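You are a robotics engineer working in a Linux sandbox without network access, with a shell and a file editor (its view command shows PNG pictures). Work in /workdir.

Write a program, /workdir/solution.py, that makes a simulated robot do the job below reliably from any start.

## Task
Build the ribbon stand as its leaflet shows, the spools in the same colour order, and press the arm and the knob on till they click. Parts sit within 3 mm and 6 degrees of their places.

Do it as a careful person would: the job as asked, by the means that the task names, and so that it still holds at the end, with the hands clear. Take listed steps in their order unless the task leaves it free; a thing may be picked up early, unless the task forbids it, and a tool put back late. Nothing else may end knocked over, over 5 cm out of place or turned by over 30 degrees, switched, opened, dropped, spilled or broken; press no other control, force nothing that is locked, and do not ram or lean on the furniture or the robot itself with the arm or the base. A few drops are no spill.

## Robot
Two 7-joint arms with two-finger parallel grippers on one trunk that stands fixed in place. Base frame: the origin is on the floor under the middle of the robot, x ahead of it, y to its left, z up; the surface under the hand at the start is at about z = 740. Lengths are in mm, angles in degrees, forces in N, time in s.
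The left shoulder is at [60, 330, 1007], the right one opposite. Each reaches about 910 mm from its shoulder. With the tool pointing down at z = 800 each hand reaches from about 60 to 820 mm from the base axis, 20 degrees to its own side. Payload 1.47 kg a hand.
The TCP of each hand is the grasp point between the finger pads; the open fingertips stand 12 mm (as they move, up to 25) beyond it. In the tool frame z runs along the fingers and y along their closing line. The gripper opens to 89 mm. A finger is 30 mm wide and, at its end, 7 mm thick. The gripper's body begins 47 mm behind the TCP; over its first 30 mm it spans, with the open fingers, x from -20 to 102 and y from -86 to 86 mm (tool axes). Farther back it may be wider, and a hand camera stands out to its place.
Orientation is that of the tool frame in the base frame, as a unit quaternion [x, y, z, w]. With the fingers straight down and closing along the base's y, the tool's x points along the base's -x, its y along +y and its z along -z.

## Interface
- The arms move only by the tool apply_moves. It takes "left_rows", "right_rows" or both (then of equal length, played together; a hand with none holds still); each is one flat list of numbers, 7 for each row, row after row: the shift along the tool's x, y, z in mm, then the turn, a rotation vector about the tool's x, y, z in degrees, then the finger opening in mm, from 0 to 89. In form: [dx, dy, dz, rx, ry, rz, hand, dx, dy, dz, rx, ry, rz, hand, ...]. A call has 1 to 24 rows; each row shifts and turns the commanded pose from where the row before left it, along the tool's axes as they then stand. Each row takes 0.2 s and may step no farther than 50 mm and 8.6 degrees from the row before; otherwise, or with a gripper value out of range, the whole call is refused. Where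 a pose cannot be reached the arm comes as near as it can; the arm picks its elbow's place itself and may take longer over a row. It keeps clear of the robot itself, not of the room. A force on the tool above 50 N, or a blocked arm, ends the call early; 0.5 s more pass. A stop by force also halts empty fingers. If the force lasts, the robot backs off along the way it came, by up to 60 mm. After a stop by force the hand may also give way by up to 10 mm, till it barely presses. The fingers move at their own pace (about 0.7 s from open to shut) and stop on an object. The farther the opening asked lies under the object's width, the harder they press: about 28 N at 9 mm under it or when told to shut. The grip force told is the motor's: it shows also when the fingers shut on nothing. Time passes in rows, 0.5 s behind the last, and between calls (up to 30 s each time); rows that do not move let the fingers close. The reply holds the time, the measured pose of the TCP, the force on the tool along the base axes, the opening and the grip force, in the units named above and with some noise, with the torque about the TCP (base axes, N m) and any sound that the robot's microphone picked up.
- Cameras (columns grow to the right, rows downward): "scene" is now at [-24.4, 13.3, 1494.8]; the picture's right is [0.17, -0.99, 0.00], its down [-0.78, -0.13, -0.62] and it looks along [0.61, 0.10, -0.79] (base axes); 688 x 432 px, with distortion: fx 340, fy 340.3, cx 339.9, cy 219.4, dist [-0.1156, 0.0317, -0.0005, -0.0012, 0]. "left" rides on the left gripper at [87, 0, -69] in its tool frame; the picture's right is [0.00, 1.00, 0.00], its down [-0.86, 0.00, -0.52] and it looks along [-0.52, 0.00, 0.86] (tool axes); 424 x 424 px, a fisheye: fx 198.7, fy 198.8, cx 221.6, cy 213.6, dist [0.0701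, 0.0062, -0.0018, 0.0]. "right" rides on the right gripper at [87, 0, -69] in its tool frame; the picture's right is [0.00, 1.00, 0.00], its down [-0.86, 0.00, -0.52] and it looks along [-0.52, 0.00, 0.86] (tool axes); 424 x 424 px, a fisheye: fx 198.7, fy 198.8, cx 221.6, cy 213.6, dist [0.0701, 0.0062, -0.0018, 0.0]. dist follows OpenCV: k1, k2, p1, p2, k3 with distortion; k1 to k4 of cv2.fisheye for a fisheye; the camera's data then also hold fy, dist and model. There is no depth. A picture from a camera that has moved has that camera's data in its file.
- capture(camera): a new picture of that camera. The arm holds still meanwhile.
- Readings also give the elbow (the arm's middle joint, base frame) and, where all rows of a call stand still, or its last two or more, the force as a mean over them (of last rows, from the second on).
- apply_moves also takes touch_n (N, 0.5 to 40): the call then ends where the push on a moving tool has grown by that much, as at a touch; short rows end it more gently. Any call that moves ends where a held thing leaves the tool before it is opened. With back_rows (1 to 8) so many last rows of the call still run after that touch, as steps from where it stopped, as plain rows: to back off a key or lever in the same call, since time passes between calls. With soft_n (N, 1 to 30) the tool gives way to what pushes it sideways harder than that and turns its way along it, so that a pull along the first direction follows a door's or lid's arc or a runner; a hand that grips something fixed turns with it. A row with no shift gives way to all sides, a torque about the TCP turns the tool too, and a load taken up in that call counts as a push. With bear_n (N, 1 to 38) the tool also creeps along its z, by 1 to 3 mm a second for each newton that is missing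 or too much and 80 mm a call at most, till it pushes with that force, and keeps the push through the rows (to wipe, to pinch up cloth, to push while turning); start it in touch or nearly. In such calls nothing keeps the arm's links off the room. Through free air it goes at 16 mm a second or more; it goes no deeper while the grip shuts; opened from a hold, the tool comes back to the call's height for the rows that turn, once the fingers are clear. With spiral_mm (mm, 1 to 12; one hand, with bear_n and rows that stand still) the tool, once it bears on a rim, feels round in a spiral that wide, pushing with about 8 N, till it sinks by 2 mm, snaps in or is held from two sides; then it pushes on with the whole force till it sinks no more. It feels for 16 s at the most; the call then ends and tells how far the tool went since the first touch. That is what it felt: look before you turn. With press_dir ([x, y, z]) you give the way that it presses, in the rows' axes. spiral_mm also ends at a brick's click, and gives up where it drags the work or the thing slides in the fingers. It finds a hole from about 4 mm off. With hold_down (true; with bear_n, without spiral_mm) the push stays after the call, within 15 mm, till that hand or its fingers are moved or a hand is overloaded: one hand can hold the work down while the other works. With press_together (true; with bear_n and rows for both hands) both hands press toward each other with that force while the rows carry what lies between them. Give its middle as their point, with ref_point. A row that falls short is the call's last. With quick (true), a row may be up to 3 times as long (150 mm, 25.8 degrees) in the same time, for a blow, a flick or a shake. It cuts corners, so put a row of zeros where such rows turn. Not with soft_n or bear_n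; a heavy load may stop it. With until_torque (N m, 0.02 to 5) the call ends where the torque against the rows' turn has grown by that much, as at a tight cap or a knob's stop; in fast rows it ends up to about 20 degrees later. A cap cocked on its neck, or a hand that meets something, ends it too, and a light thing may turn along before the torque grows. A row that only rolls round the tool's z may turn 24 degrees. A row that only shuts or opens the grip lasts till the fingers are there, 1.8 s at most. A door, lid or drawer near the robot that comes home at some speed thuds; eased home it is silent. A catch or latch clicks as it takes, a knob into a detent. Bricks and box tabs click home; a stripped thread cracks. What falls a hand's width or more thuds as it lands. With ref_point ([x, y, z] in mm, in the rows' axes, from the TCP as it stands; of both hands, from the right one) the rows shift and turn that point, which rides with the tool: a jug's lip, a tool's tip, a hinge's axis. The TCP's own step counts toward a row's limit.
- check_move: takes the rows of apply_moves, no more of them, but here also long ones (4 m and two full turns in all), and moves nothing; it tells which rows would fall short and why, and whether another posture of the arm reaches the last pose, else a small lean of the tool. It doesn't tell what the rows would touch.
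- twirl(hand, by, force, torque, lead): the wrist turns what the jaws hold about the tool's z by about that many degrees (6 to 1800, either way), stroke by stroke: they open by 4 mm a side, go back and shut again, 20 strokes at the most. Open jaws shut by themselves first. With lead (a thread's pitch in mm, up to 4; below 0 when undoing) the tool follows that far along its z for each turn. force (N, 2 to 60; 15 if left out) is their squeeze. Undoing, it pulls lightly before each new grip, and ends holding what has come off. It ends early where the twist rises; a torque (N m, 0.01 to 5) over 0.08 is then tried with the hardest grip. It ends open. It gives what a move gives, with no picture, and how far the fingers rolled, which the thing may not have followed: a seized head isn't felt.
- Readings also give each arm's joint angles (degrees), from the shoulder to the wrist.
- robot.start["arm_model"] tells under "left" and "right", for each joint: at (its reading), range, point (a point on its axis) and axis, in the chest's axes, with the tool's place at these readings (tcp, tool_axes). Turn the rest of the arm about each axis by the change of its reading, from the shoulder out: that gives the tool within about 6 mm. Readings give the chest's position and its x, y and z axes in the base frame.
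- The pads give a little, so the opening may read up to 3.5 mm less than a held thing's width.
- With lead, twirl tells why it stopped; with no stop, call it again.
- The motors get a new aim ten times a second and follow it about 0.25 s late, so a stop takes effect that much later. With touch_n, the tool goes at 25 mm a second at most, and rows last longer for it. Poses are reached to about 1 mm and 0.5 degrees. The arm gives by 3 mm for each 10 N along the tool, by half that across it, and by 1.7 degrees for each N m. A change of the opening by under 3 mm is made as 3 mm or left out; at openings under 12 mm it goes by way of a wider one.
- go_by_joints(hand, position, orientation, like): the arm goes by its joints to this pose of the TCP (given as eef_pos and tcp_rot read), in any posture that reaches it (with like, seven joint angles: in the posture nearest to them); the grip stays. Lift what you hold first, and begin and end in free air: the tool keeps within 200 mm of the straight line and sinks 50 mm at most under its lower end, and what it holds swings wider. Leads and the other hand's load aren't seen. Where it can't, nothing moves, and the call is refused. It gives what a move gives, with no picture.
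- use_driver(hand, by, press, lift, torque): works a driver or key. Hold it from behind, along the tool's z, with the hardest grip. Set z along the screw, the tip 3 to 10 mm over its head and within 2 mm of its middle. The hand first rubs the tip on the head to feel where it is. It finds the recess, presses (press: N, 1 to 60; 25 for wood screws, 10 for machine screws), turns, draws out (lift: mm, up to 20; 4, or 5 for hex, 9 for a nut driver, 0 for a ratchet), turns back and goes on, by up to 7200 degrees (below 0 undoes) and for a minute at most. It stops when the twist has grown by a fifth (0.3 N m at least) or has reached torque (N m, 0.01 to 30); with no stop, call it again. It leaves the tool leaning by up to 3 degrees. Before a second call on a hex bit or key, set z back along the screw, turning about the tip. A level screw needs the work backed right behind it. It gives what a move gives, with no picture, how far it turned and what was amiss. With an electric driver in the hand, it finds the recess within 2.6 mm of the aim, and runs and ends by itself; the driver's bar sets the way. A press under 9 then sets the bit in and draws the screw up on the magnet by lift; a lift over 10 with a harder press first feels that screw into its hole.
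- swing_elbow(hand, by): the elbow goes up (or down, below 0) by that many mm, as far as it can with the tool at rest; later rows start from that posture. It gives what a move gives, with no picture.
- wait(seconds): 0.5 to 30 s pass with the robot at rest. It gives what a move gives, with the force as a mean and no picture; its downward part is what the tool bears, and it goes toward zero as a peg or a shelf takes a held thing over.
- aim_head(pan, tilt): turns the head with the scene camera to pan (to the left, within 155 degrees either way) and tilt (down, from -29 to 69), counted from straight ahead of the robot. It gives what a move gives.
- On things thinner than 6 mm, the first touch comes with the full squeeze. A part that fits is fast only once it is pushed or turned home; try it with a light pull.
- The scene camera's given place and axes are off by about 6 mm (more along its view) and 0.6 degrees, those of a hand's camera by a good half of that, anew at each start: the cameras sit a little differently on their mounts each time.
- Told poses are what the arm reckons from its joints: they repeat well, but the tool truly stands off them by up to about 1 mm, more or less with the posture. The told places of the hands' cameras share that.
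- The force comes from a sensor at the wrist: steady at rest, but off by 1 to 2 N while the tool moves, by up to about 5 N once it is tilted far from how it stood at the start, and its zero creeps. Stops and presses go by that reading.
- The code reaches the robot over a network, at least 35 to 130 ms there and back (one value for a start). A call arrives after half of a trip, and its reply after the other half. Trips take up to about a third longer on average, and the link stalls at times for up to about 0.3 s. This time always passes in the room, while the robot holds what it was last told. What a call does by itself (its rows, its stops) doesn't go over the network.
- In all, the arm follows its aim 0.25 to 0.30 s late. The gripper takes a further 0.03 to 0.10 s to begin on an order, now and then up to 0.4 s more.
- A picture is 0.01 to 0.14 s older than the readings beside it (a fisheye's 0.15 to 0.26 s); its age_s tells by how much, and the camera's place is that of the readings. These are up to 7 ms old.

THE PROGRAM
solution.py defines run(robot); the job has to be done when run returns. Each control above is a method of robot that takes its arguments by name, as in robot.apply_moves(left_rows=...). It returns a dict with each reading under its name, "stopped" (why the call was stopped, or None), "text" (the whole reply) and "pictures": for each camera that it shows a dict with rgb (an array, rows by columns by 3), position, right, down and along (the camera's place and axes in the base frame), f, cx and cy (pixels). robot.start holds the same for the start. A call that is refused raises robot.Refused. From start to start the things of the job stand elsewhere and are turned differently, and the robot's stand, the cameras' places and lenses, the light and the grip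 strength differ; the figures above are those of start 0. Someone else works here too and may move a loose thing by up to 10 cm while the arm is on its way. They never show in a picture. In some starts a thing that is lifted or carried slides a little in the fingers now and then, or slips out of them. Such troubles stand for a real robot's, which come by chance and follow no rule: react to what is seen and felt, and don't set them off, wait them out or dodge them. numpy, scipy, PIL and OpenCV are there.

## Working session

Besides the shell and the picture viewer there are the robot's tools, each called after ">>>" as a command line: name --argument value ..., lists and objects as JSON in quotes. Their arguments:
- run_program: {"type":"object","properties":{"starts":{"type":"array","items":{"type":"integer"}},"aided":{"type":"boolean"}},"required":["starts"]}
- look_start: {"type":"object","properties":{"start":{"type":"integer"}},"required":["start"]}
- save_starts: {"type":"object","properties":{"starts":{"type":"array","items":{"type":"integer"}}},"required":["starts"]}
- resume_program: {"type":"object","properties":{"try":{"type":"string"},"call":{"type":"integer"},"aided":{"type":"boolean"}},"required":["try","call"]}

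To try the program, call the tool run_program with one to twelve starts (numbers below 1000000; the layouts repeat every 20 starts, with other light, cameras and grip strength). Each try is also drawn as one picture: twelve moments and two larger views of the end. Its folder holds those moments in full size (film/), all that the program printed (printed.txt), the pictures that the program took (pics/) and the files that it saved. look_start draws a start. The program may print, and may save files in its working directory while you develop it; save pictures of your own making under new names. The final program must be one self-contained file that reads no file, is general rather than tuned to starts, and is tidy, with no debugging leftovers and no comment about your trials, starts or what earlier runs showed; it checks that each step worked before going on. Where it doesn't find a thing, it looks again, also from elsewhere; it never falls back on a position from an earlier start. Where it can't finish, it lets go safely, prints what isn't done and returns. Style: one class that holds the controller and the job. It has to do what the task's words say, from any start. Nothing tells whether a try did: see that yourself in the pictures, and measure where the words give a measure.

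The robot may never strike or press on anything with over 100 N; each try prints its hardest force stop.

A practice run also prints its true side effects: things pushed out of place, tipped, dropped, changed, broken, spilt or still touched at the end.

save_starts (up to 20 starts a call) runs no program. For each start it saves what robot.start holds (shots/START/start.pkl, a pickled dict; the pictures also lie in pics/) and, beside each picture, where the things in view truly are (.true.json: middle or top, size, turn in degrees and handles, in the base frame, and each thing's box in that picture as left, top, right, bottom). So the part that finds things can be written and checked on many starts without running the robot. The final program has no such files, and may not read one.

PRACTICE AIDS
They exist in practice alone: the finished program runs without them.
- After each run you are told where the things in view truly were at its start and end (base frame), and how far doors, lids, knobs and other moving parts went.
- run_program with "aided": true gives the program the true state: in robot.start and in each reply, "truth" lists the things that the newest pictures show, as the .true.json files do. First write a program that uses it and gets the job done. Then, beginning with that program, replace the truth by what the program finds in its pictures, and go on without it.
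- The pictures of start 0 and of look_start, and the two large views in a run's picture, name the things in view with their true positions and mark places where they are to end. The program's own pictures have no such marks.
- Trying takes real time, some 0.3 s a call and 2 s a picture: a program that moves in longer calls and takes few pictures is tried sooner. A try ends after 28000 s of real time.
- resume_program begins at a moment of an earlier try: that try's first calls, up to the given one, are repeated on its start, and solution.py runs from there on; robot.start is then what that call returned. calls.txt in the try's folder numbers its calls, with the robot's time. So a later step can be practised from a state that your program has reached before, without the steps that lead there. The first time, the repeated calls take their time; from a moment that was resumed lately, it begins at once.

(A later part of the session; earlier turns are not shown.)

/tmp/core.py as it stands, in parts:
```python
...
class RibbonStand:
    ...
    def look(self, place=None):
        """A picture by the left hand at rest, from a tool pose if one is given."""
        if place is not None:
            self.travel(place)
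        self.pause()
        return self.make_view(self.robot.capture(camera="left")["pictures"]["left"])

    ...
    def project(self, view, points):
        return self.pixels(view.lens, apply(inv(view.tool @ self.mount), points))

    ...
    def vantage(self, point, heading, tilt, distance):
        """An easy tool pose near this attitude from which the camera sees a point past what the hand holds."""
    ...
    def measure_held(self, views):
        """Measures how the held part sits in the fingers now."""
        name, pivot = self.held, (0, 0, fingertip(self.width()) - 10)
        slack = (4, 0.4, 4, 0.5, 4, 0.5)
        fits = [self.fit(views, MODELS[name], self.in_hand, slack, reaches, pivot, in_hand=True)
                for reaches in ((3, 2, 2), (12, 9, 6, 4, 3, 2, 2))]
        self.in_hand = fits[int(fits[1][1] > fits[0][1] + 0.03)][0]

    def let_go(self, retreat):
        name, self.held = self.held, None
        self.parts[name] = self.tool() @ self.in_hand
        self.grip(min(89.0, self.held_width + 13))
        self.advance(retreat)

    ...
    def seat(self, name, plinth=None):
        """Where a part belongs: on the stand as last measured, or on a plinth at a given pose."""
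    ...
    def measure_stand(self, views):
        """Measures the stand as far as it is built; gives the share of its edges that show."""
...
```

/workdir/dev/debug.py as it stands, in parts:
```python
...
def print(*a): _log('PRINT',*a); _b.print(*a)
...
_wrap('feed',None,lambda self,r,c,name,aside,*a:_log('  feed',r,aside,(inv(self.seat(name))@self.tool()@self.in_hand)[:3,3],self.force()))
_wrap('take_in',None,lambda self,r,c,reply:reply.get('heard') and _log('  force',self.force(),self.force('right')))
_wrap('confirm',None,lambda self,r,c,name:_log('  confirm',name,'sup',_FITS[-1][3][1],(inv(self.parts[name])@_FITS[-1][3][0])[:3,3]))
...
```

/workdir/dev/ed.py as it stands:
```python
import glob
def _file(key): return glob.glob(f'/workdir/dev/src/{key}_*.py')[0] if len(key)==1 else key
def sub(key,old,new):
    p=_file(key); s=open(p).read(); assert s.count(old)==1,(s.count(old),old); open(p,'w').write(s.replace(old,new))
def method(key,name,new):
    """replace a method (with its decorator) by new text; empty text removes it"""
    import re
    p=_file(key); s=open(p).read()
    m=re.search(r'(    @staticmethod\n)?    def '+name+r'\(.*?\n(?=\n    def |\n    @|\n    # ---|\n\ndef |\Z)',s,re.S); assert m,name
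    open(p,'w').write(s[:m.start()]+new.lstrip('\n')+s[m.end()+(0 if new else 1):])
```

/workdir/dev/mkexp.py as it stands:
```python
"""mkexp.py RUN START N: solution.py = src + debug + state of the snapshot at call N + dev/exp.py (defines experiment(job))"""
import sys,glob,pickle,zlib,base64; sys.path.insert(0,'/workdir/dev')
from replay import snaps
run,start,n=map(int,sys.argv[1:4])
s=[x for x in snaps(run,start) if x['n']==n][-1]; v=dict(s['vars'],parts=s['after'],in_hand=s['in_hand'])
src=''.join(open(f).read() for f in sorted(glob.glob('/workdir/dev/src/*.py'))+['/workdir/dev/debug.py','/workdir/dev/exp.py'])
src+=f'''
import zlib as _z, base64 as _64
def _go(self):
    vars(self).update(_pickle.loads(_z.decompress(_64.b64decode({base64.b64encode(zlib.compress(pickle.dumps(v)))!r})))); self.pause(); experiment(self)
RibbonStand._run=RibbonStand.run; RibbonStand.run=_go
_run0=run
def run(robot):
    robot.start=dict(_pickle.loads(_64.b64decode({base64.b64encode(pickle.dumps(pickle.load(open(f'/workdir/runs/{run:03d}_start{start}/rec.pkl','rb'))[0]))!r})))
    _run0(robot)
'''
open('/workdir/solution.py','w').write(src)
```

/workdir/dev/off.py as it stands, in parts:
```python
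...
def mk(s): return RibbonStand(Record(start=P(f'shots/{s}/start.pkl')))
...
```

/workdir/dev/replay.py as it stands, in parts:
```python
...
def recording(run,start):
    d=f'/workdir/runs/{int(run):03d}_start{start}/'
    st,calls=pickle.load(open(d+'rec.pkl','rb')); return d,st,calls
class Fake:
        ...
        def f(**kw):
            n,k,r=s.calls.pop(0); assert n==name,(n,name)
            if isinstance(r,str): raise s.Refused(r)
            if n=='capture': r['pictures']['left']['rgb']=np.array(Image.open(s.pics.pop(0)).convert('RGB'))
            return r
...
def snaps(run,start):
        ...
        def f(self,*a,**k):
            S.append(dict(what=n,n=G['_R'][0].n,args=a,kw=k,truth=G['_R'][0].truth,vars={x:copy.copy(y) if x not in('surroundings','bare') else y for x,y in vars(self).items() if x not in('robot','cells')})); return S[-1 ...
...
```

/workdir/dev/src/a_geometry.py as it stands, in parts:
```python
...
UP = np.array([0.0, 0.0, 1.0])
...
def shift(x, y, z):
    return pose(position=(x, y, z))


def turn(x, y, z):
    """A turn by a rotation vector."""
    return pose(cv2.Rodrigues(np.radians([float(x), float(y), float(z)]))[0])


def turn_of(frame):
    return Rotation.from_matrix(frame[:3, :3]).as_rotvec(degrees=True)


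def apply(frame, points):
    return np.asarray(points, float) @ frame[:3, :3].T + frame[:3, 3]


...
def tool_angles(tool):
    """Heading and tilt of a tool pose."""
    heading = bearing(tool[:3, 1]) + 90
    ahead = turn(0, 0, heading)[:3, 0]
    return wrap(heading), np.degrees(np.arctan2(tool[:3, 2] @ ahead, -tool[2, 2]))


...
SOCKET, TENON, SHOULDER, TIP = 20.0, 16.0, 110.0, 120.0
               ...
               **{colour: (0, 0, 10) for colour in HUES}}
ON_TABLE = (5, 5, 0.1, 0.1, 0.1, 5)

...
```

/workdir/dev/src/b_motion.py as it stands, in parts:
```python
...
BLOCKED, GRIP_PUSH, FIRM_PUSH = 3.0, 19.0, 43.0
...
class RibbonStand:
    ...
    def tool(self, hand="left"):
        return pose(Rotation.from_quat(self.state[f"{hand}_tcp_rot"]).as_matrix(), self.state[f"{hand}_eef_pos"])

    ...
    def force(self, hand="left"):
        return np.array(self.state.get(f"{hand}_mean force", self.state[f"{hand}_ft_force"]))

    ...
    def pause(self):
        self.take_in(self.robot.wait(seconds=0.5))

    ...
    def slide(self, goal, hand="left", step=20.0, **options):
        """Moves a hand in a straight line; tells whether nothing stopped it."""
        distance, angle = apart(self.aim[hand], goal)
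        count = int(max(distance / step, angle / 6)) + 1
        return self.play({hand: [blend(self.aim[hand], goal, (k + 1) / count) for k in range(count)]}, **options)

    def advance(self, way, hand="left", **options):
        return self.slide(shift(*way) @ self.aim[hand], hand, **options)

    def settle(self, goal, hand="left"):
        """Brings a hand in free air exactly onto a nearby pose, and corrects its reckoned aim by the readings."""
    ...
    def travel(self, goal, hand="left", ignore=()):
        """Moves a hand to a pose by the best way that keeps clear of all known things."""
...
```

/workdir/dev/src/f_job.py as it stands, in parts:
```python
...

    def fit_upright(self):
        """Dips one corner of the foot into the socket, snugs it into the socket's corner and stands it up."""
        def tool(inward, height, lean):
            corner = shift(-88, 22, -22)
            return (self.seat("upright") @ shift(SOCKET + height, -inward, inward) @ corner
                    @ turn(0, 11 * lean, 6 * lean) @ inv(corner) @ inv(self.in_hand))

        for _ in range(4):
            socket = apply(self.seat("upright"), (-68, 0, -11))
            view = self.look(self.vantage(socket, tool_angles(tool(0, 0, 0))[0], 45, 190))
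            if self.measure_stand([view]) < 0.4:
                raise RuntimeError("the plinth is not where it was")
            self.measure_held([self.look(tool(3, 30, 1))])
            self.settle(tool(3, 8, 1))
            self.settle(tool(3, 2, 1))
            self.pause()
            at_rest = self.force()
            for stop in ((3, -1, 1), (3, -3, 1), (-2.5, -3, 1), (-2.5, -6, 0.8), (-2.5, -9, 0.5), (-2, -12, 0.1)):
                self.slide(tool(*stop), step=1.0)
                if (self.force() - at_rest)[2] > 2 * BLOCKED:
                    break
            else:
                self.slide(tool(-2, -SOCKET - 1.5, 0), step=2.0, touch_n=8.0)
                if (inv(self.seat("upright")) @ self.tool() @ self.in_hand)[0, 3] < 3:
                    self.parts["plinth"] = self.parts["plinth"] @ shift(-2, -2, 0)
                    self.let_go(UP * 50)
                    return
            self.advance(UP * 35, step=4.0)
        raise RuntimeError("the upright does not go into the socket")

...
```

```bash
cd /workdir && cat > /tmp/p.py <<'E'
import sys; sys.path.insert(0,'dev')
from ed import *
method('f','fit_upright','''
    def dipping_tool(self, height, along, across, nod, roll):
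        """The tool pose that holds the leaning upright's lowest corner so far from the socket's corner."""
        corner = shift(-88, 22, -22)
        return (self.seat("upright") @ shift(SOCKET + height, -across, along) @ corner
                @ turn(0, nod, 0) @ turn(0, 0, roll) @ inv(corner) @ inv(self.in_hand))

    def dip_upright(self):
        """Dips one corner of the foot into the socket, snugs it into the socket's corner and stands it up."""
        self.settle(shift(0, 0, 7) @ self.dipping_tool(*DIP[0]))
        self.pause()
        at_rest = self.force()
        for stop in DIP:
            self.slide(self.dipping_tool(*stop), step=1.5)
            if (self.force() - at_rest)[2] > 2 * BLOCKED:
                return False
        self.slide(self.dipping_tool(-SOCKET - 1.5, *DIP[-1][1:]), step=2.0, touch_n=8.0)
        return (inv(self.seat("upright")) @ self.tool() @ self.in_hand)[0, 3] < 3

    def fit_upright(self):
        for _ in range(4):
            above = shift(0, 0, 30) @ self.dipping_tool(*DIP[0])
            socket = apply(self.seat("upright"), (-68, 0, -11))
            views = [self.look(self.vantage(socket, tool_angles(above)[0], 45, 190))]
            self.measure_stand(views)
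            views.append(self.look(shift(0, 0, 30) @ self.dipping_tool(*DIP[0])))
            self.measure_held(views[-1:])
            self.measure_stand(views)
            if self.dip_upright():
                self.parts["plinth"] = self.parts["plinth"] @ shift(*DIP[-1][1:3], 0)
                self.let_go(UP * 50)
                return
            self.advance(UP * 35, step=3.0)
        raise RuntimeError("the upright does not go into the socket")
''')
sub('a','''ON_TABLE =''','''# The way of the upright's lowest corner into the socket: height, distances from two walls, leans over these walls.
DIP = [(-2.5, 3, 1.5, 9, 4), (-2.5, -2, -1.2, 9, 4), (-4.5, -2, -1.2, 7, 4), (-7, -2, -1.2, 4, 3.5),
       (-10, -2, -1.2, 1.5, 1.5), (-13, -2, -1.2, 0, 0)]
ON_TABLE =''')
E
python3 /tmp/p.py
cat > dev/exp.py <<'E'
def experiment(s):
    def foot(): return (apply(inv(s.seat('upright'))@s.tool()@s.in_hand,(-88,22,-22))-(-68,22,-22)).round(1)
    for a,b in [(0,0),(1.5,0),(-1.5,0),(0,1),(0,-1),(2,1),(-2,-1),(0,0)]:
        above = shift(0, 0, 30) @ s.dipping_tool(*DIP[0])
        socket = apply(s.seat("upright"), (-68, 0, -11))
        p0=s.parts['plinth']
        views = [s.look(s.vantage(socket, tool_angles(above)[0], 45, 190))]
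        s.measure_stand(views)
        views.append(s.look(shift(0, 0, 30) @ s.dipping_tool(*DIP[0])))
        h0=s.in_hand; s.measure_held(views[-1:]); s.measure_stand(views)
        p=s.parts['plinth']; s.parts['plinth']=p@shift(a,b,0)
        s.settle(shift(0, 0, 7) @ s.dipping_tool(*DIP[0])); s.pause(); f0=s.force(); out=[]
        for stop in DIP:
            s.slide(s.dipping_tool(*stop), step=1.5); out.append(f'{foot()[0]}:{(s.force()-f0)[2]:.1f}')
            if (s.force()-f0)[2]>6: break
        s.advance(UP*35,step=3.)
        print(a,b,'moved',(inv(p0)@p)[:2,3].round(1),turn_of(inv(p0)@p)[2].round(1),'held',turn_of(inv(h0)@s.in_hand).round(1),*out,'up',(s.force()-f0).round(1))
E
dev/L 16 11 | tail -32 | head -14; python3 - <<'E'
import sys; sys.path.insert(0,'/workdir/dev')
from replay import snaps
print([(x['what'],x['n']) for x in snaps(16,11)][-12:])
E
head -3 runs/017_start11/calls.txt; head -3 runs/017_start11/log.txt
```

```text
 65 travel l [700.8,219.7,839]/[-54,-15] [4,59,21,50,-26,87,-32] 0.17
 67 relocate upright moved 1.05 sup 0.78 upright err[-0.2,-0,-0]t0
 84 picked upright (0,-15,30) 2.69 w 43.90 sup 0.75 0.74 [3.21,0.14,7.4] upright err[-0.6,0.9,-0.7]t0
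 87 travel l [666.6,170.3,878.8]/[-90,45] [-44,56,62,93,-3,50,-86] 0.17
 89 stand sup 0.85 moved [0.3,-0.2,-0.02] lean -89.98 plinth err[0.8,-0.1,-0]t0
 91 travel l [670.6,-7.4,890.7]/[-89,64] [-28,70,67,86,5,40,-84] 0.02
 93 held [-0.06,-0.08,-0.01] [0.16,0.08,-0.1] sup 0.76 0.76 w 43.90 upright err[-0.6,-0,-1.3]t79
 109 travel l [667.5,170.1,878.8]/[-90,45] [-43,56,62,92,-2,50,-87] 0.02
 111 stand sup 0.86 moved [0.95,-0.51,-0.02] lean -89.97 plinth err[-0.3,0.4,-0.1]t0
 113 travel l [672.5,-7.9,890.7]/[-89,64] [-28,70,67,86,6,39,-84] 0.02
 115 held [0.18,-0.02,0.04] [0.1,0.56,-0.06] sup 0.76 0.76 w 43.90 upright err[-0.3,-0,-0.8]t78
 133 travel l [667.1,169.6,878.7]/[-89,45] [-44,56,62,93,-3,50,-86] 0.01
 135 stand sup 0.85 moved [0.83,-0.35,-0.04] lean -89.95 plinth err[0.6,0.1,-0.1]t0
 137 travel l [673.8,-8.2,890.4]/[-88,65] [-28,71,68,86,5,38,-83] 0.02
[('map_table', 28), ('relocate', 34), ('relocate', 62), ('search', 62), ('relocate', 67), ('measure_stand', 89), ('measure_held', 93), ('measure_stand', 111), ('measure_held', 115), ('measure_stand', 135), ('measure_held', 139), ('measure_stand', 160)]
1 0.2 s check_move
2 5.1 s apply_moves
3 5.3 s check_move
   2   ! apply_moves stopped in row 3 (left hand): the arm was blocked; the commanded pose is now the measured one None [666.6, 4.6, 871.1] 43.90
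   2 PRINT [328.0, 455.0, 1040.0] [-34.8, 80.4, 72.2, 90.5, 6.9, 35.2, -97.8]
   3 PRINT [317.9, 332.1, 1155.8] [-4.8, 50.4, 22.3, 85.2, 71.3, 60.1, -128.0] [14.9, 1.0, 2.3] 155.80 time_s: 155.8
```

```bash
cd /workdir && sed -i "s/self.pause(); experiment(self)/self.pause(); self.take_in(self.state,['left','right']); experiment(self)/" dev/mkexp.py && python3 dev/mkexp.py 16 11 89 && python3 -c "import solution" && dev/L 16 11 | sed -n 9,22p
```

```text
 28 mount [2.85,1.93,-0.8] [-0.32,0.1,0.08] 739.99 ['red','yellow','green','blue','purple'] plinth err[1.1,0.5,-0]t0 upright err[0.3,0.9,-0]t0 red err[-0.3,0.7,-0]t0 yellow err[-0.1,1,-0]t0 green err[0.3,1.1,-0
 28 == build plinth t 54.40
 28 move_part plinth . t 54.40
 32 travel l [621.1,-34.7,848]/[-29,15] [10,39,29,91,-29,41,22] 0.16
 34 relocate plinth moved 1.52 sup 0.79 plinth err[0.1,0.1,-0]t0
 47 picked plinth (-90,15,0) 3.49 w 17.60 sup 0.70 0.71 [-5.16,-85.52,38.49] plinth err[-0.4,-0.5,-0.4]t0
 48 set_down [666.4,53.2,739.5]/[-90,180] t 79.30
 50 travel l [661.4,-32.3,792]/[-0,15] [21,50,17,77,-30,44,50] 0.03
 56 ! apply_moves stopped in row 1 (left hand): the force on the tool changed by as much as was asked; the commanded pose now lies on the row's line None [660.9,-32.9,791.5] 17.60
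 60 travel l [621.4,44.1,886.6]/[15,25] [23,25,10,103,-36,39,72] 0.02
 62 relocate plinth moved 13.22 sup 0.31 plinth err[0.5,0.1,-0]t0
 62 == build upright t 92.50
 65 travel l [700.8,219.7,839]/[-54,-15] [4,59,21,50,-26,87,-32] 0.17
 67 relocate upright moved 1.05 sup 0.78 upright err[-0.2,-0,-0]t0
```

>>> resume_program --try "016_start11" --call 89 --aided true

```text
start 11: the program ran to its end; ended at 123 s after 1 calls; force stops 0; side effects: ribbon upright is still touched; picture: runs/018_start11/film.png
truly, at the start (base frame, mm): ribbon stand plinth middle [665.0, 38.0, 754.0], turned 61.0 degrees; ribbon stand upright middle [682.0, 244.0, 751.0], turned 126.0 degrees; satin ribbon spool middle [596.0, 454.0, 750.0], turned -48.0 degrees; satin ribbon spool middle [483.0, 455.0, 750.0], turned -82.0 degrees; satin ribbon spool middle [792.0, 454.0, 750.0], turned 174.0 degrees; satin ribbon spool middle [476.0, 330.0, 750.0], turned 118.0 degrees; satin ribbon spool middle [570.0, 274.0, 750.0], turned -72.0 degrees; ribbon stand arm middle [528.0, 26.0, 760.0], turned 7.0 degrees; ribbon stand knob middle [493.0, 170.0, 750.0], turned -14.0 degrees; dowel rest middle [530.0, 20.0, 750.0], turned -83.0 degrees; pressure cup middle [532.0, -155.0, 747.0], turned -90.0 degrees; waxer thumb nut middle [532.0, -235.0, 747.0], turned -90.0 degrees; worn wax ring middle [532.0, -315.0, 748.0], turned -90.0 degrees; ribbon stand leaflet middle [871.0, 185.0, 873.0], turned -90.0 degrees
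truly, at the end (base frame, mm): ribbon stand plinth middle [663.0, 53.0, 754.0], turned 90.0 degrees; ribbon stand upright middle [666.0, 170.0, 842.0], turned 90.0 degrees; satin ribbon spool middle [596.0, 454.0, 750.0], turned -48.0 degrees; satin ribbon spool middle [483.0, 455.0, 750.0], turned -82.0 degrees; satin ribbon spool middle [792.0, 454.0, 750.0], turned 174.0 degrees; satin ribbon spool middle [476.0, 330.0, 750.0], turned 118.0 degrees; satin ribbon spool middle [570.0, 274.0, 750.0], turned -72.0 degrees; ribbon stand arm middle [528.0, 26.0, 760.0], turned 7.0 degrees; ribbon stand knob middle [493.0, 170.0, 750.0], turned -14.0 degrees; ribbon stand leaflet middle [871.0, 185.0, 873.0], turned -90.0 degrees; dowel rest middle [530.0, 20.0, 750.0], turned -83.0 degrees; scrap tray middle [542.0, -445.0, 753.0], turned -90.0 degrees; worn wax ring middle [532.0, -315.0, 748.0], turned -90.0 degrees; waxer thumb nut middle [532.0, -235.0, 747.0], turned -90.0 degrees; pressure cup middle [532.0, -155.0, 747.0], turned -90.0 degrees; new wax ring middle [642.0, -385.0, 748.0], turned -90.0 degrees
CRASH TypeError('<lambda>() takes 4 positional arguments but 5 were given')
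done ['plinth'] calls 1 cpu 1
```

```bash
cd /workdir && sed -i "s/lambda self,r,c,reply:reply.get/lambda self,r,c,reply,*a:reply.get/" dev/debug.py && python3 dev/mkexp.py 16 11 89 && cat > dev/C <<'E'
#!/usr/bin/env python3
"""C run start first last [right]: call details"""
import sys; sys.path.insert(0,'/workdir/dev')
import numpy as np
from replay import recording
run,s,a,b=map(int,sys.argv[1:5]); h=sys.argv[5] if len(sys.argv)>5 else 'left'
d,st,calls=recording(run,s); pic=0
import glob,os
pics=sorted(int(os.path.basename(f).split('_')[0]) for f in glob.glob(d+'pics/*_left.png'))[1:]
for i,(n,k,r) in enumerate(calls):
    pic+=n=='capture'
    if not a<=i+1<=b or n=='check_move': continue
    if n=='capture': print(i+1,'pic',pics[pic-1]); continue
    if isinstance(r,str): print(i+1,n,r[:100]); continue
    rows=np.array(k.get(h+'_rows',[0]*7)).reshape(-1,7)
    print(' '.join(map(str,(i+1,n[:5],len(rows),r['time_s'],r[h+'_eef_pos'],'F',r[h+'_ft_force'],'M',r[h+'_moment'],'w',r[h+'_width'],*(('R',r['right_ft_force']) if 'right_rows' in k and h=='left' else ()),(r['stopped'] or '')[:70],r.get('heard') or ''))).replace(', ',','))
E
chmod +x dev/C; dev/C 16 11 44 60
```

```text
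44 apply 1 75.8 [620.3,-35.1,778.1] F [-0.7,0.0,1.2] M [0.1,0.06,0.12] w 17.6  
45 wait 1 76.9 [620.2,-35.1,778.1] F [-0.8,-0.1,0.9] M [0.06,-0.07,0.1] w 17.6  
46 wait 1 78.0 [620.2,-35.1,778.1] F [-0.4,-0.1,0.9] M [0.0,-0.06,0.09] w 17.6  
47 pic 57
48 apply 3 79.3 [620.2,-35.6,793.7] F [0.2,0.3,0.6] M [-0.06,0.06,-0.01] w 18.7  
50 apply 7 81.5 [662.4,-31.0,791.4] F [1.4,0.7,0.2] M [-0.02,0.03,-0.19] w 18.0  
51 apply 1 82.4 [660.4,-32.8,791.6] F [0.5,0.9,-0.8] M [-0.06,0.0,-0.08] w 18.0  
52 apply 1 83.3 [661.2,-33.3,791.5] F [0.0,0.5,-1.0] M [-0.07,0.0,-0.04] w 17.6  
53 apply 1 84.1 [662.5,-32.0,792.8] F [-0.3,-0.6,-0.4] M [0.04,-0.02,0.05] w 17.6  
54 apply 1 85.0 [661.3,-31.4,791.6] F [0.8,0.2,-0.7] M [-0.05,-0.04,-0.1] w 17.6  
55 apply 1 85.8 [661.1,-32.5,792.0] F [0.4,1.0,-0.7] M [-0.05,0.01,-0.02] w 17.6  
56 apply 1 87.0 [660.9,-32.9,791.5] F [0.0,0.5,-0.7] M [-0.08,0.04,-0.02] w 17.6 stopped in row 1 (left hand): the force on the tool changed by as much 
57 apply 1 88.0 [661.2,-32.9,791.7] F [0.1,0.4,0.5] M [-0.09,0.04,-0.02] w 30.4  
58 apply 3 89.2 [660.9,-32.7,836.7] F [0.1,0.5,0.5] M [-0.11,0.04,0.0] w 30.4  
60 apply 7 91.4 [621.1,44.1,886.0] F [-0.2,0.5,0.7] M [-0.11,0.03,-0.01] w 30.4  
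```

>>> resume_program --try "016_start11" --call 89 --aided true

```text
start 11: the program ran to its end; ended at 228 s after 92 calls; force stops 0; side effects: none; picture: runs/019_start11/film.png
truly, at the start (base frame, mm): ribbon stand plinth middle [665.0, 38.0, 754.0], turned 61.0 degrees; ribbon stand upright middle [682.0, 244.0, 751.0], turned 126.0 degrees; satin ribbon spool middle [596.0, 454.0, 750.0], turned -48.0 degrees; satin ribbon spool middle [483.0, 455.0, 750.0], turned -82.0 degrees; satin ribbon spool middle [792.0, 454.0, 750.0], turned 174.0 degrees; satin ribbon spool middle [476.0, 330.0, 750.0], turned 118.0 degrees; satin ribbon spool middle [570.0, 274.0, 750.0], turned -72.0 degrees; ribbon stand arm middle [528.0, 26.0, 760.0], turned 7.0 degrees; ribbon stand knob middle [493.0, 170.0, 750.0], turned -14.0 degrees; dowel rest middle [530.0, 20.0, 750.0], turned -83.0 degrees; pressure cup middle [532.0, -155.0, 747.0], turned -90.0 degrees; waxer thumb nut middle [532.0, -235.0, 747.0], turned -90.0 degrees; worn wax ring middle [532.0, -315.0, 748.0], turned -90.0 degrees; ribbon stand leaflet middle [871.0, 185.0, 873.0], turned -90.0 degrees
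truly, at the end (base frame, mm): ribbon stand plinth middle [666.0, 187.0, 754.0], turned 91.0 degrees; ribbon stand upright middle [668.0, 1.0, 751.0], turned -95.0 degrees; satin ribbon spool middle [596.0, 454.0, 750.0], turned -48.0 degrees; satin ribbon spool middle [483.0, 455.0, 750.0], turned -82.0 degrees; satin ribbon spool middle [792.0, 454.0, 750.0], turned 174.0 degrees; satin ribbon spool middle [476.0, 330.0, 750.0], turned 118.0 degrees; satin ribbon spool middle [570.0, 274.0, 750.0], turned -72.0 degrees; ribbon stand arm middle [528.0, 26.0, 760.0], turned 7.0 degrees; ribbon stand knob middle [493.0, 170.0, 750.0], turned -14.0 degrees; dowel rest middle [530.0, 20.0, 750.0], turned -83.0 degrees; pressure cup middle [532.0, -155.0, 747.0], turned -90.0 degrees; ribbon stand leaflet middle [871.0, 185.0, 873.0], turned -90.0 degrees; waxer thumb nut middle [532.0, -235.0, 747.0], turned -90.0 degrees; scrap tray middle [542.0, -445.0, 753.0], turned -90.0 degrees; worn wax ring middle [532.0, -315.0, 748.0], turned -90.0 degrees; yarn waxer leaflet middle [871.0, -295.0, 873.0], turned -90.0 degrees
0 0 moved [-0.4  0.2] 0.0 held [ 0.2  0.1 -0.1] -2.8:-0.1 -2.0:2.1 -2.3:4.2 -3.2:5.6 -6.6:6.4 up [-0.4  0.  -2.3]
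1.5 0 moved [0.4 1.4] -1.2 held [-0.   0.5  0. ] -3.4:0.2 -3.0:-0.1 -4.9:0.1 -7.6:0.1 -10.5:0.5 -13.3:0.4 up [ 0.  -0.4  0.5]
-1.5 0 moved [-0.3 -5.2] 1.0 held [0.  0.4 0. ] -2.3:0.4 -3.2:0.1 -4.6:0.4 -6.8:0.4 -10.4:0.6 -13.3:0.5 up [-0.2 -0.2  0.6]
CRASH RuntimeError('the upright slipped out of the fingers')
done ['plinth'] calls 92 cpu 2
```

```bash
cd /workdir && dev/L 19 11 | grep -v PRINT | head -34; dev/C 19 11 1 28; dev/C 19 11 68 92
```

```text
 5 travel l [665,170.1,878.8]/[-89,45] [-22,39,30,92,34,55,-107] 0.02
 7 stand sup 0.84 moved [-0.18,0.09,-0.02] lean -89.96 plinth err[0.6,0,-0.1]t0
 14 travel l [668.6,-4.2,887.1]/[-89,66] [-15,53,41,85,48,48,-110] 0.03
 16 held [-0.07,-0.04,-0.04] [0.16,0.12,-0.08] sup 0.76 0.76 w 43.90 upright err[0.2,-0,-1.1]t81
 16 stand sup 0.82 moved [-0.02,-0.54,-0.07] lean -89.94 plinth err[0.6,-0.5,-0.1]t0
 30 travel l [665.2,169.7,878.6]/[-89,45] [-3,36,5,91,49,63,-115] 0.03
 32 stand sup 0.03 moved [0.91,0.1,-0] lean -89.94 plinth err[-0.5,-167.4,-13.1]t6
 36 travel l [669.8,-4.7,887.1]/[-89,66] [2,47,16,83,68,59,-117] 0.02
 38 held [-1,0.19,-1.24] [-0.02,0.5,0.04] sup 0.11 0.11 w 43.90 upright err[0.7,15.4,3.3]t112
 38 stand sup 0.05 moved [-2.29,0.27,-0] lean -89.94 plinth err[-3.8,-134.2,-0.1]t0
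 51 travel l [666.2,171.5,878.6]/[-90,45] [-5,36,8,90,47,63,-114] 0.19
 53 stand sup 0.14 moved [5.16,-0.23,-0] lean -89.94 plinth err[1.4,-132.9,-0.1]t0
 57 travel l [672.2,-2.1,888.2]/[-89,67] [0,48,19,82,65,59,-116] 0.02
 59 held [-0.68,0.2,0.1] [0.02,0.39,0.02] sup 0.13 0.14 w 43.90 upright err[1.1,16,1.5]t112
 59 stand sup 0.13 moved [0.07,-0.16,0] lean -89.94 plinth err[1.5,-133.1,-0.1]t0
 75 travel l [669.4,169.6,878.6]/[-89,45] [-6,36,9,90,46,62,-113] 0.19
 77 stand sup 0.15 moved [0.34,0.34,-0.01] lean -89.94 plinth err[1.8,-134.2,-0.1]t0
 84 travel l [672.8,-3.6,888.8]/[-89,67] [-1,48,20,83,65,58,-116] 0.03
 86 held [3.59,-0.02,-2.58] [-0.06,1.6,0] sup 0.11 0.20 w 43.90 upright err[0.6,13.9,9.8]t110
 86 stand sup 0.15 moved [-0.52,-0.11,-0] lean -89.94 plinth err[1.3,-134.3,-0.1]t0
 92 ! apply_moves stopped in row 4 (left hand): the held thing left the tool; the commanded pose is now the measured one None [673,1.1,850.3] 14.80
 92 0)[2]:.1f}')
 ~~~~~~~^^^^^^^^^^^^^^^^^^^^^^^^^^^^^^^^^
 File "solution.py",line 347,in slide
 return self.play({hand: [blend(self.aim[hand],goal,(k + 1) / count) for k in range(count)]},**options)
 ~~~~~~~~~^^^^^^^^^^^^^^^^^^^^^^^^^^^^^^^^^^^^^^^^^^^^^^^^^^^^^^^^^^^^^^^^^^^^^^^^^^^^^^^^^^^^^^^^^
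 File "solution.py",line 330,in play
 self.take_in(reply,paths if reply["stopped"] else ())
 ~~~~~~~~~~~~^^^^^^^^^^^^^^^^^^^^^^^^^^^^^^^^^^^^^^^^^^
 File "solution.py",line 1371,in g
 r=orig(self,*a,**k)
 File "solution.py",line 321,in take_in
 raise RuntimeError(f"the {name} slipped out of the fingers")
RuntimeError: the upright slipped out of the fingers
1 wait 1 123.0 [666.3,170.6,878.0] F [0.4,-0.9,1.4] M [0.29,0.0,-0.06] w 43.9  
3 swing 1 124.6 [666.3,170.9,878.1] F [0.3,-0.7,1.7] M [0.29,-0.01,-0.05] w 43.9  
4 apply 4 126.0 [664.9,169.9,878.7] F [0.4,-1.0,1.6] M [0.31,0.0,-0.05] w 43.9  
5 apply 1 126.8 [664.9,169.8,878.7] F [0.4,-0.8,1.6] M [0.29,0.0,-0.05] w 43.9  
6 wait 1 127.9 [664.9,169.8,878.7] F [0.4,-1.0,1.5] M [0.3,0.0,-0.05] w 43.9  
7 pic 116
9 apply 5 130.0 [667.1,95.3,882.1] F [0.3,-0.6,2.2] M [0.37,-0.03,-0.06] w 43.9  
10 apply 5 131.7 [669.2,-4.9,887.5] F [0.0,-1.5,2.8] M [0.54,-0.09,-0.03] w 43.9  
11 apply 1 132.5 [669.1,-4.5,887.4] F [-0.1,-1.4,2.8] M [0.54,-0.1,-0.01] w 43.9  
12 apply 1 133.4 [669.2,-4.5,887.4] F [-0.1,-1.3,2.8] M [0.53,-0.1,-0.01] w 43.9  
13 apply 1 134.2 [669.2,-4.5,887.4] F [-0.1,-1.2,2.9] M [0.54,-0.1,-0.01] w 43.9  
14 apply 1 135.1 [668.6,-4.2,887.0] F [-0.3,-1.5,2.6] M [0.52,-0.11,0.01] w 43.9  
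15 wait 1 136.2 [668.5,-4.3,887.3] F [0.0,-1.4,2.7] M [0.53,-0.09,-0.03] w 43.9  
16 pic 127
17 apply 2 137.4 [668.4,-4.8,864.6] F [0.0,-1.3,2.9] M [0.54,-0.09,-0.04] w 43.9  
18 wait 1 138.5 [668.3,-4.9,864.1] F [-0.1,-1.4,2.8] M [0.53,-0.1,-0.02] w 43.9  
19 apply 5 140.1 [667.7,-5.0,856.8] F [0.1,-1.7,2.7] M [0.55,-0.09,-0.05] w 43.9  
20 apply 4 141.6 [671.2,-9.2,857.7] F [-2.3,0.8,4.9] M [0.58,0.07,-0.01] w 43.9  
21 apply 3 142.8 [671.4,-6.3,856.8] F [-1.7,0.7,7.0] M [0.58,-0.03,-0.02] w 43.9  
22 apply 5 144.4 [670.3,-2.0,854.4] F [-2.2,0.1,8.4] M [0.53,0.02,0.13] w 43.9  
23 apply 5 146.1 [667.1,1.6,849.2] F [-2.2,0.1,9.2] M [0.47,-0.07,-0.02] w 43.9  
24 apply 12 149.1 [666.7,1.5,880.6] F [-0.4,-1.4,0.5] M [0.45,-0.14,0.02] w 43.9  
26 swing 1 150.6 [666.8,1.8,880.7] F [-0.2,-1.5,0.4] M [0.47,-0.12,-0.02] w 43.9  
27 apply 6 152.4 [666.5,86.2,880.1] F [0.2,-1.4,-0.1] M [0.31,-0.05,-0.05] w 43.9  
28 apply 5 154.3 [665.4,170.1,878.2] F [0.4,-0.6,-1.1] M [0.05,0.0,-0.06] w 43.9  
68 apply 12 203.3 [668.3,5.8,877.6] F [-0.4,-1.7,3.2] M [0.61,-0.11,0.03] w 43.9  
70 apply 7 205.7 [668.5,88.7,917.4] F [0.1,-1.4,2.4] M [0.49,-0.06,-0.03] w 43.9  
71 apply 6 207.5 [668.5,170.6,877.9] F [0.3,-0.7,1.8] M [0.31,-0.02,-0.04] w 43.9  
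72 apply 1 208.4 [668.6,170.7,878.3] F [0.4,-0.8,1.7] M [0.31,-0.01,-0.06] w 43.9  
73 apply 1 209.2 [668.8,169.4,878.0] F [0.3,-0.8,1.7] M [0.31,-0.01,-0.05] w 43.9  
74 apply 1 210.0 [668.8,169.5,878.0] F [0.2,-0.8,1.7] M [0.32,-0.02,-0.04] w 43.9  
75 apply 1 210.9 [669.8,169.9,878.0] F [0.2,-0.8,1.7] M [0.31,-0.02,-0.03] w 43.9  
76 wait 1 212.0 [669.8,169.9,878.0] F [0.2,-0.8,1.6] M [0.3,-0.03,-0.03] w 43.9  
77 pic 196
79 apply 5 214.0 [670.9,96.0,883.2] F [0.2,-1.3,2.4] M [0.44,-0.05,-0.05] w 43.9  
80 apply 5 215.8 [672.5,-3.6,888.9] F [-0.1,-1.4,2.8] M [0.55,-0.1,-0.02] w 43.9  
81 apply 1 216.6 [672.5,-3.3,889.1] F [-0.1,-1.4,2.8] M [0.55,-0.09,-0.02] w 43.9  
82 apply 1 217.4 [672.5,-3.4,889.1] F [-0.2,-1.4,2.8] M [0.54,-0.1,-0.01] w 43.9  
83 apply 1 218.3 [672.5,-3.4,889.0] F [-0.2,-1.5,2.8] M [0.55,-0.1,-0.01] w 43.9  
84 apply 1 219.2 [672.5,-3.4,889.0] F [-0.2,-1.5,2.8] M [0.55,-0.1,-0.01] w 43.9  
85 wait 1 220.2 [672.5,-3.4,889.0] F [-0.2,-1.4,2.8] M [0.54,-0.1,0.0] w 43.9  
86 pic 206
87 apply 3 221.6 [669.9,-0.8,862.7] F [-0.3,-1.7,3.0] M [0.59,-0.11,0.0] w 43.9  
88 wait 1 222.7 [669.9,-0.7,862.8] F [-0.2,-1.7,2.9] M [0.58,-0.11,0.0] w 43.9  
89 apply 5 224.4 [670.4,-0.6,855.3] F [-0.1,-1.4,3.1] M [0.58,-0.1,-0.02] w 43.9  
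90 apply 4 225.8 [672.7,-6.2,855.0] F [-0.1,-1.5,2.9] M [0.57,-0.1,-0.02] w 43.9  
91 apply 3 227.0 [673.5,-2.8,852.6] F [-0.2,-1.5,2.8] M [0.55,-0.11,-0.01] w 43.9  
92 apply 5 228.2 [673.0,1.1,850.3] F [0.0,-1.6,3.8] M [0.57,-0.12,-0.04] w 14.8 stopped in row 4 (left hand): the held thing left the tool; the comman 
```

```bash
cd /workdir && dev/C 16 12 120 147; cat > /tmp/e.py <<'E'
exec(open('dev/off.py').read())
from replay import snaps
from PIL import Image
S=snaps(16,12)
ims=[]
for n,what,box in ((126,'measure_held',(150,150,140)),(122,'measure_stand',(150,60,140))):
    s=[x for x in S if x['n']==n and x['what']==what][0]
    view=s['args'][0][-1]
    v=mk(12); vars(v).update(s['vars'])
    c=v.project(view,apply(view.tool@v.in_hand,(-80,0,0)) if what=='measure_held' else apply(v.parts['plinth'],(-65,0,28))).astype(int)
    ims.append(cv2.resize(view.rgb[c[1]-55:c[1]+55,c[0]-55:c[0]+55].astype(np.uint8),None,fx=6,fy=6,interpolation=cv2.INTER_CUBIC))
Image.fromarray(np.hstack(ims)).save('v/a.png')
E
python3 /tmp/e.py
```

```text
120 apply 12 180.6 [555.7,-95.6,843.5] F [0.4,-0.6,-1.7] M [0.09,0.0,0.07] w 43.9  
121 wait 1 181.7 [555.7,-95.3,843.6] F [0.6,-0.7,-1.6] M [0.11,0.03,0.1] w 43.9  
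122 pic 146
124 apply 19 186.5 [689.7,-7.1,898.8] F [1.1,0.6,-1.6] M [-0.14,0.17,-0.08] w 43.9  
125 wait 1 187.6 [688.8,-7.6,897.6] F [1.1,0.4,-2.1] M [-0.16,0.18,-0.08] w 43.9  
126 pic 150
127 apply 2 188.8 [688.8,-7.1,875.9] F [0.8,0.4,-2.7] M [-0.22,0.17,-0.06] w 43.9  
128 apply 1 189.6 [689.3,-5.6,876.2] F [0.7,0.5,-1.9] M [-0.16,0.13,-0.05] w 43.9  
129 apply 1 190.5 [688.9,-6.8,876.1] F [0.8,0.8,-1.7] M [-0.17,0.12,-0.04] w 43.9  
130 apply 1 191.3 [688.8,-7.0,876.5] F [1.1,0.6,-2.3] M [-0.21,0.19,-0.08] w 43.9  
131 apply 1 192.2 [689.4,-5.6,876.4] F [0.9,0.6,-2.3] M [-0.21,0.17,-0.06] w 43.9  
132 apply 1 193.0 [688.9,-6.7,870.5] F [1.1,0.4,-1.9] M [-0.15,0.17,-0.08] w 43.9  
133 apply 1 193.9 [688.6,-6.8,870.4] F [1.0,0.7,-2.1] M [-0.19,0.17,-0.06] w 43.9  
134 apply 1 194.7 [689.4,-6.4,869.8] F [0.8,0.1,-2.3] M [-0.14,0.15,-0.07] w 43.9  
135 apply 1 195.6 [689.4,-6.4,869.8] F [0.7,0.1,-2.3] M [-0.14,0.14,-0.06] w 43.9  
136 apply 1 196.4 [688.6,-6.6,870.7] F [1.0,0.6,-2.3] M [-0.19,0.18,-0.07] w 43.9  
137 wait 1 197.5 [688.5,-6.8,870.6] F [0.9,0.6,-2.2] M [-0.19,0.16,-0.06] w 43.9  
138 apply 4 199.0 [688.9,-6.4,866.8] F [1.0,0.3,-2.2] M [-0.16,0.18,-0.07] w 43.9  
139 apply 2 200.0 [689.0,-6.2,866.1] F [1.1,0.4,-1.8] M [-0.14,0.18,-0.08] w 43.9  
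140 apply 9 202.5 [692.8,-12.2,864.6] F [0.2,1.8,-1.8] M [-0.06,0.26,-0.07] w 43.9  
141 apply 5 204.1 [692.9,-8.9,862.0] F [0.0,1.9,-0.4] M [0.0,0.2,-0.04] w 43.9  
142 apply 9 206.6 [690.2,-4.2,860.7] F [1.4,-1.5,3.7] M [-0.21,0.22,0.08] w 43.9  
143 apply 15 210.2 [686.9,7.2,846.8] F [1.0,0.1,-2.2] M [-0.28,0.15,-0.09] w 43.9  
144 apply 4 211.7 [686.9,9.1,842.3] F [0.4,1.2,1.6] M [-0.21,0.31,-0.14] w 43.9  
145 apply 1 212.7 [687.1,8.1,840.1] F [1.3,0.1,-2.0] M [-0.22,0.19,-0.14] w 56.4  
146 apply 3 214.0 [687.1,8.1,891.3] F [1.2,0.3,-1.8] M [-0.24,0.18,-0.12] w 56.4  
```

View /workdir/v/a.png

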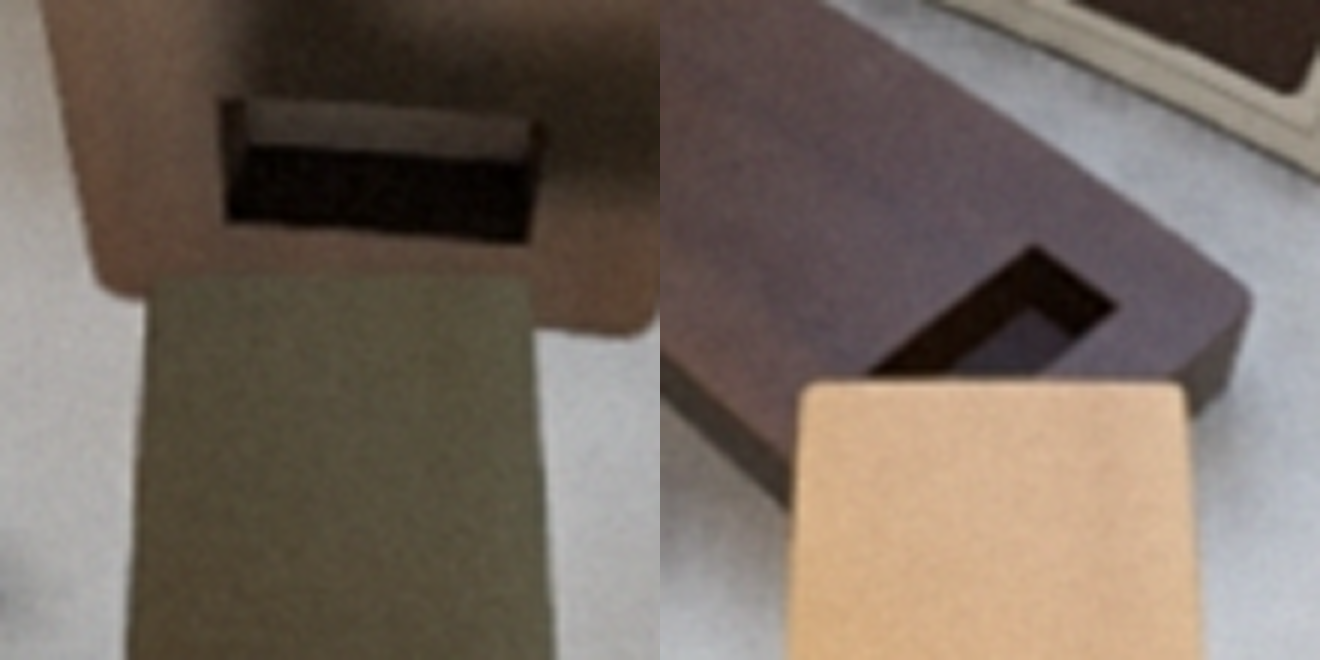

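```bash
cd /workdir && cat > dev/exp.py <<'E'
def experiment(s):
    def tool(a,b,h): return s.seat("upright")@shift(SOCKET+h,b,a)@inv(s.in_hand)
    def foot(): return (apply(inv(s.seat('upright'))@s.tool()@s.in_hand,(-88,0,-11))-(-68,0,-11))[::-1]
    def fmt(v): return ','.join(f'{x:.1f}' for x in v)
    for k,(a,b) in enumerate([(0,0),(1,0),(-1,0),(0,1),(0,-1),(1.7,0),(-1.7,0),(0,1.7),(0,-1.7),(1,1),(-1,-1),(0,0)]):
        if k%2==0:
            socket = apply(s.seat("upright"), (-68, 0, -11)); p0=s.parts['plinth']
            views = [s.look(s.vantage(socket, tool_angles(tool(0,0,0))[0], 45, 190))]
            h0=s.in_hand; s.measure_held(views[-1:])
            if s.measure_stand(views)<.5: return
            p=s.parts['plinth']; print('moved',(inv(p0)@p)[:2,3].round(1),turn_of(inv(p0)@p)[2].round(1),'held',turn_of(inv(h0)@s.in_hand).round(1))
            s.travel(tool(a,b,20))
        s.settle(tool(a,b,4)); s.pause(); f0=s.force(); out=[]
        for h in (-1,-3,-5,-7):
            s.slide(tool(a,b,h), step=1.5); f=((s.force()-f0)@s.seat('upright')[:3,:3])[::-1]
            if h<-1: out.append(f'{fmt(foot())}:{fmt(f)} |')
            if f[2]>14 or (h<-4 and f[2]<2): break
        s.advance(UP*(12-h),step=3.)
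        print(a,b,*out,'up',(s.force()-f0)[2].round(1))
        if (s.force()-f0)[2]<-1: return
E
python3 dev/mkexp.py 16 11 89
```

```text
(no output)
```

>>> resume_program --try "016_start11" --call 89

```text
start 11: the program ran to its end; ended at 203 s after 73 calls; force stops 0; side effects: ribbon upright is still touched; picture: runs/020_start11/film.png
truly, at the start (base frame, mm): ribbon stand plinth middle [665.0, 38.0, 754.0], turned 61.0 degrees; ribbon stand upright middle [682.0, 244.0, 751.0], turned 126.0 degrees; satin ribbon spool middle [596.0, 454.0, 750.0], turned -48.0 degrees; satin ribbon spool middle [483.0, 455.0, 750.0], turned -82.0 degrees; satin ribbon spool middle [792.0, 454.0, 750.0], turned 174.0 degrees; satin ribbon spool middle [476.0, 330.0, 750.0], turned 118.0 degrees; satin ribbon spool middle [570.0, 274.0, 750.0], turned -72.0 degrees; ribbon stand arm middle [528.0, 26.0, 760.0], turned 7.0 degrees; ribbon stand knob middle [493.0, 170.0, 750.0], turned -14.0 degrees; dowel rest middle [530.0, 20.0, 750.0], turned -83.0 degrees; pressure cup middle [532.0, -155.0, 747.0], turned -90.0 degrees; waxer thumb nut middle [532.0, -235.0, 747.0], turned -90.0 degrees; worn wax ring middle [532.0, -315.0, 748.0], turned -90.0 degrees; ribbon stand leaflet middle [871.0, 185.0, 873.0], turned -90.0 degrees
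truly, at the end (base frame, mm): ribbon stand plinth middle [663.0, 56.0, 754.0], turned 90.0 degrees; ribbon stand upright middle [661.0, -10.0, 823.0], turned 156.0 degrees; satin ribbon spool middle [596.0, 454.0, 750.0], turned -48.0 degrees; satin ribbon spool middle [483.0, 455.0, 750.0], turned -82.0 degrees; satin ribbon spool middle [792.0, 454.0, 750.0], turned 174.0 degrees; satin ribbon spool middle [476.0, 330.0, 750.0], turned 118.0 degrees; satin ribbon spool middle [570.0, 274.0, 750.0], turned -72.0 degrees; ribbon stand arm middle [528.0, 26.0, 760.0], turned 7.0 degrees; ribbon stand knob middle [493.0, 170.0, 750.0], turned -14.0 degrees; dowel rest middle [530.0, 20.0, 750.0], turned -83.0 degrees; pressure cup middle [532.0, -155.0, 747.0], turned -90.0 degrees; ribbon stand leaflet middle [871.0, 185.0, 873.0], turned -90.0 degrees; waxer thumb nut middle [532.0, -235.0, 747.0], turned -90.0 degrees; scrap tray middle [542.0, -445.0, 753.0], turned -90.0 degrees; worn wax ring middle [532.0, -315.0, 748.0], turned -90.0 degrees; yarn waxer leaflet middle [871.0, -295.0, 873.0], turned -90.0 degrees
moved [0.2 0.1] 0.0 held [ 0.2 -0.   0. ]
0 0 -0.9,-0.4,-3.9:-1.0,0.1,-0.2 | -0.9,-0.3,-5.0:-0.6,0.2,0.2 | up 0.0
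1 0 -0.4,-0.1,-1.8:-1.9,0.5,3.5 | 1.0,-0.6,-6.7:-0.9,-0.2,0.0 | up -0.2
moved [2.2 0.4] 0.2 held [ 0.1 -0.1  0. ]
-1 0 -1.3,0.0,-2.3:0.5,-1.0,2.3 | -1.0,0.4,-5.1:-0.1,-0.1,-0.0 | up -0.1
0 1 -0.9,1.4,-1.2:0.8,-1.5,3.6 | -1.5,0.9,-1.6:1.4,-3.0,6.1 | -1.9,0.6,-1.9:1.2,-4.0,9.2 | up -0.2
moved [-0.2 -0.2] 0.1 held [0.1 0.5 0. ]
0 -1 -4.1,0.5,2.7:-1.0,1.2,6.7 | -3.5,0.7,0.4:-1.3,1.7,6.0 | -4.1,0.8,-0.5:-1.5,1.8,7.4 | up -15.2
done ['plinth'] calls 73 cpu 2
```

```bash
cd /workdir && dev/C 20 11 46 73; dev/L 20 11 travel
```

```text
46 wait 1 172.4 [664.9,9.8,858.5] F [-0.3,-1.6,3.2] M [0.6,-0.1,0.01] w 43.9  
47 apply 4 173.8 [665.0,8.8,853.8] F [-0.4,-1.6,3.9] M [0.59,-0.08,-0.02] w 43.9  
48 apply 2 174.9 [664.8,8.6,853.6] F [-1.8,-0.8,6.8] M [0.61,-0.03,-0.01] w 43.9  
49 apply 2 175.9 [664.4,8.0,853.2] F [-3.3,-0.3,9.3] M [0.64,0.04,0.0] w 43.9  
50 apply 2 177.1 [664.4,7.6,852.9] F [-4.3,-0.5,12.4] M [0.59,0.07,-0.05] w 43.9  
51 apply 7 179.1 [664.8,8.9,866.0] F [-0.2,-1.6,3.0] M [0.57,-0.1,-0.01] w 43.9  
53 apply 6 181.2 [665.6,85.5,878.0] F [0.1,-1.5,2.3] M [0.47,-0.07,-0.05] w 43.9  
54 apply 5 182.9 [667.3,171.5,878.2] F [0.2,-1.2,1.6] M [0.34,-0.03,-0.04] w 43.9  
55 apply 1 183.8 [667.4,171.4,878.3] F [0.2,-1.2,1.6] M [0.34,-0.02,-0.04] w 43.9  
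56 apply 1 184.6 [667.1,172.6,877.8] F [0.1,-1.1,1.7] M [0.33,-0.03,-0.04] w 43.9  
57 apply 1 185.4 [667.1,172.5,877.9] F [0.2,-1.1,1.6] M [0.33,-0.03,-0.04] w 43.9  
58 wait 1 186.5 [667.1,172.5,877.8] F [0.1,-1.1,1.7] M [0.34,-0.03,-0.03] w 43.9  
59 pic 175
61 apply 6 188.8 [664.8,89.6,878.7] F [0.0,-0.7,2.5] M [0.43,-0.06,-0.05] w 43.9  
62 apply 5 190.4 [663.1,8.7,874.5] F [-0.1,-1.5,3.3] M [0.6,-0.1,-0.02] w 43.9  
63 apply 1 191.3 [663.1,8.8,874.3] F [-0.2,-1.5,3.3] M [0.61,-0.11,-0.01] w 43.9  
64 apply 2 192.3 [663.6,8.7,861.4] F [-1.6,-0.2,8.0] M [0.58,-0.04,-0.02] w 43.9  
65 apply 1 193.1 [663.4,9.4,861.1] F [-1.9,0.8,12.7] M [0.56,0.08,-0.03] w 43.9  
66 apply 1 194.0 [663.5,9.2,861.1] F [-1.8,1.4,16.0] M [0.51,0.11,-0.03] w 43.9  
67 apply 1 194.8 [663.6,8.7,861.0] F [-2.9,1.8,18.6] M [0.47,-0.1,-0.02] w 43.9  
68 wait 1 195.9 [663.7,8.6,861.0] F [-2.6,1.7,18.4] M [0.45,-0.1,-0.03] w 43.9  
69 apply 6 197.8 [664.0,7.0,859.1] F [-1.5,0.8,25.0] M [0.21,0.01,0.0] w 43.9  
70 apply 2 198.8 [664.1,6.0,856.9] F [-1.6,0.8,25.2] M [0.23,0.02,0.01] w 43.9  
71 apply 2 199.8 [664.2,6.6,854.6] F [-1.1,0.5,24.5] M [0.24,-0.06,-0.01] w 43.9  
72 apply 2 200.8 [664.3,6.4,853.6] F [-1.0,0.3,25.9] M [0.16,0.0,-0.03] w 43.9  
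73 apply 7 202.9 [661.2,9.0,854.6] F [-0.1,-1.4,3.3] M [0.6,-0.1,-0.01] w 43.9  
 5 travel l [667,170.1,878.8]/[-90,45] [-21,39,29,91,33,56,-107] 0.02
 14 travel l [664.1,7.1,874.7]/[-90,75] [-20,58,45,87,53,49,-123] 0.20
 32 travel l [667.5,170.3,878.7]/[-90,45] [-5,36,7,90,47,63,-114] 0.19
 38 travel l [663.8,8.3,874.8]/[-90,75] [-6,50,24,86,72,61,-130] 0.17
 57 travel l [667.1,172.5,878.7]/[-90,45] [-5,36,8,90,47,63,-115] 0.18
 63 travel l [663.1,9,874.4]/[-90,75] [-7,50,24,86,71,61,-129] 0.17
```

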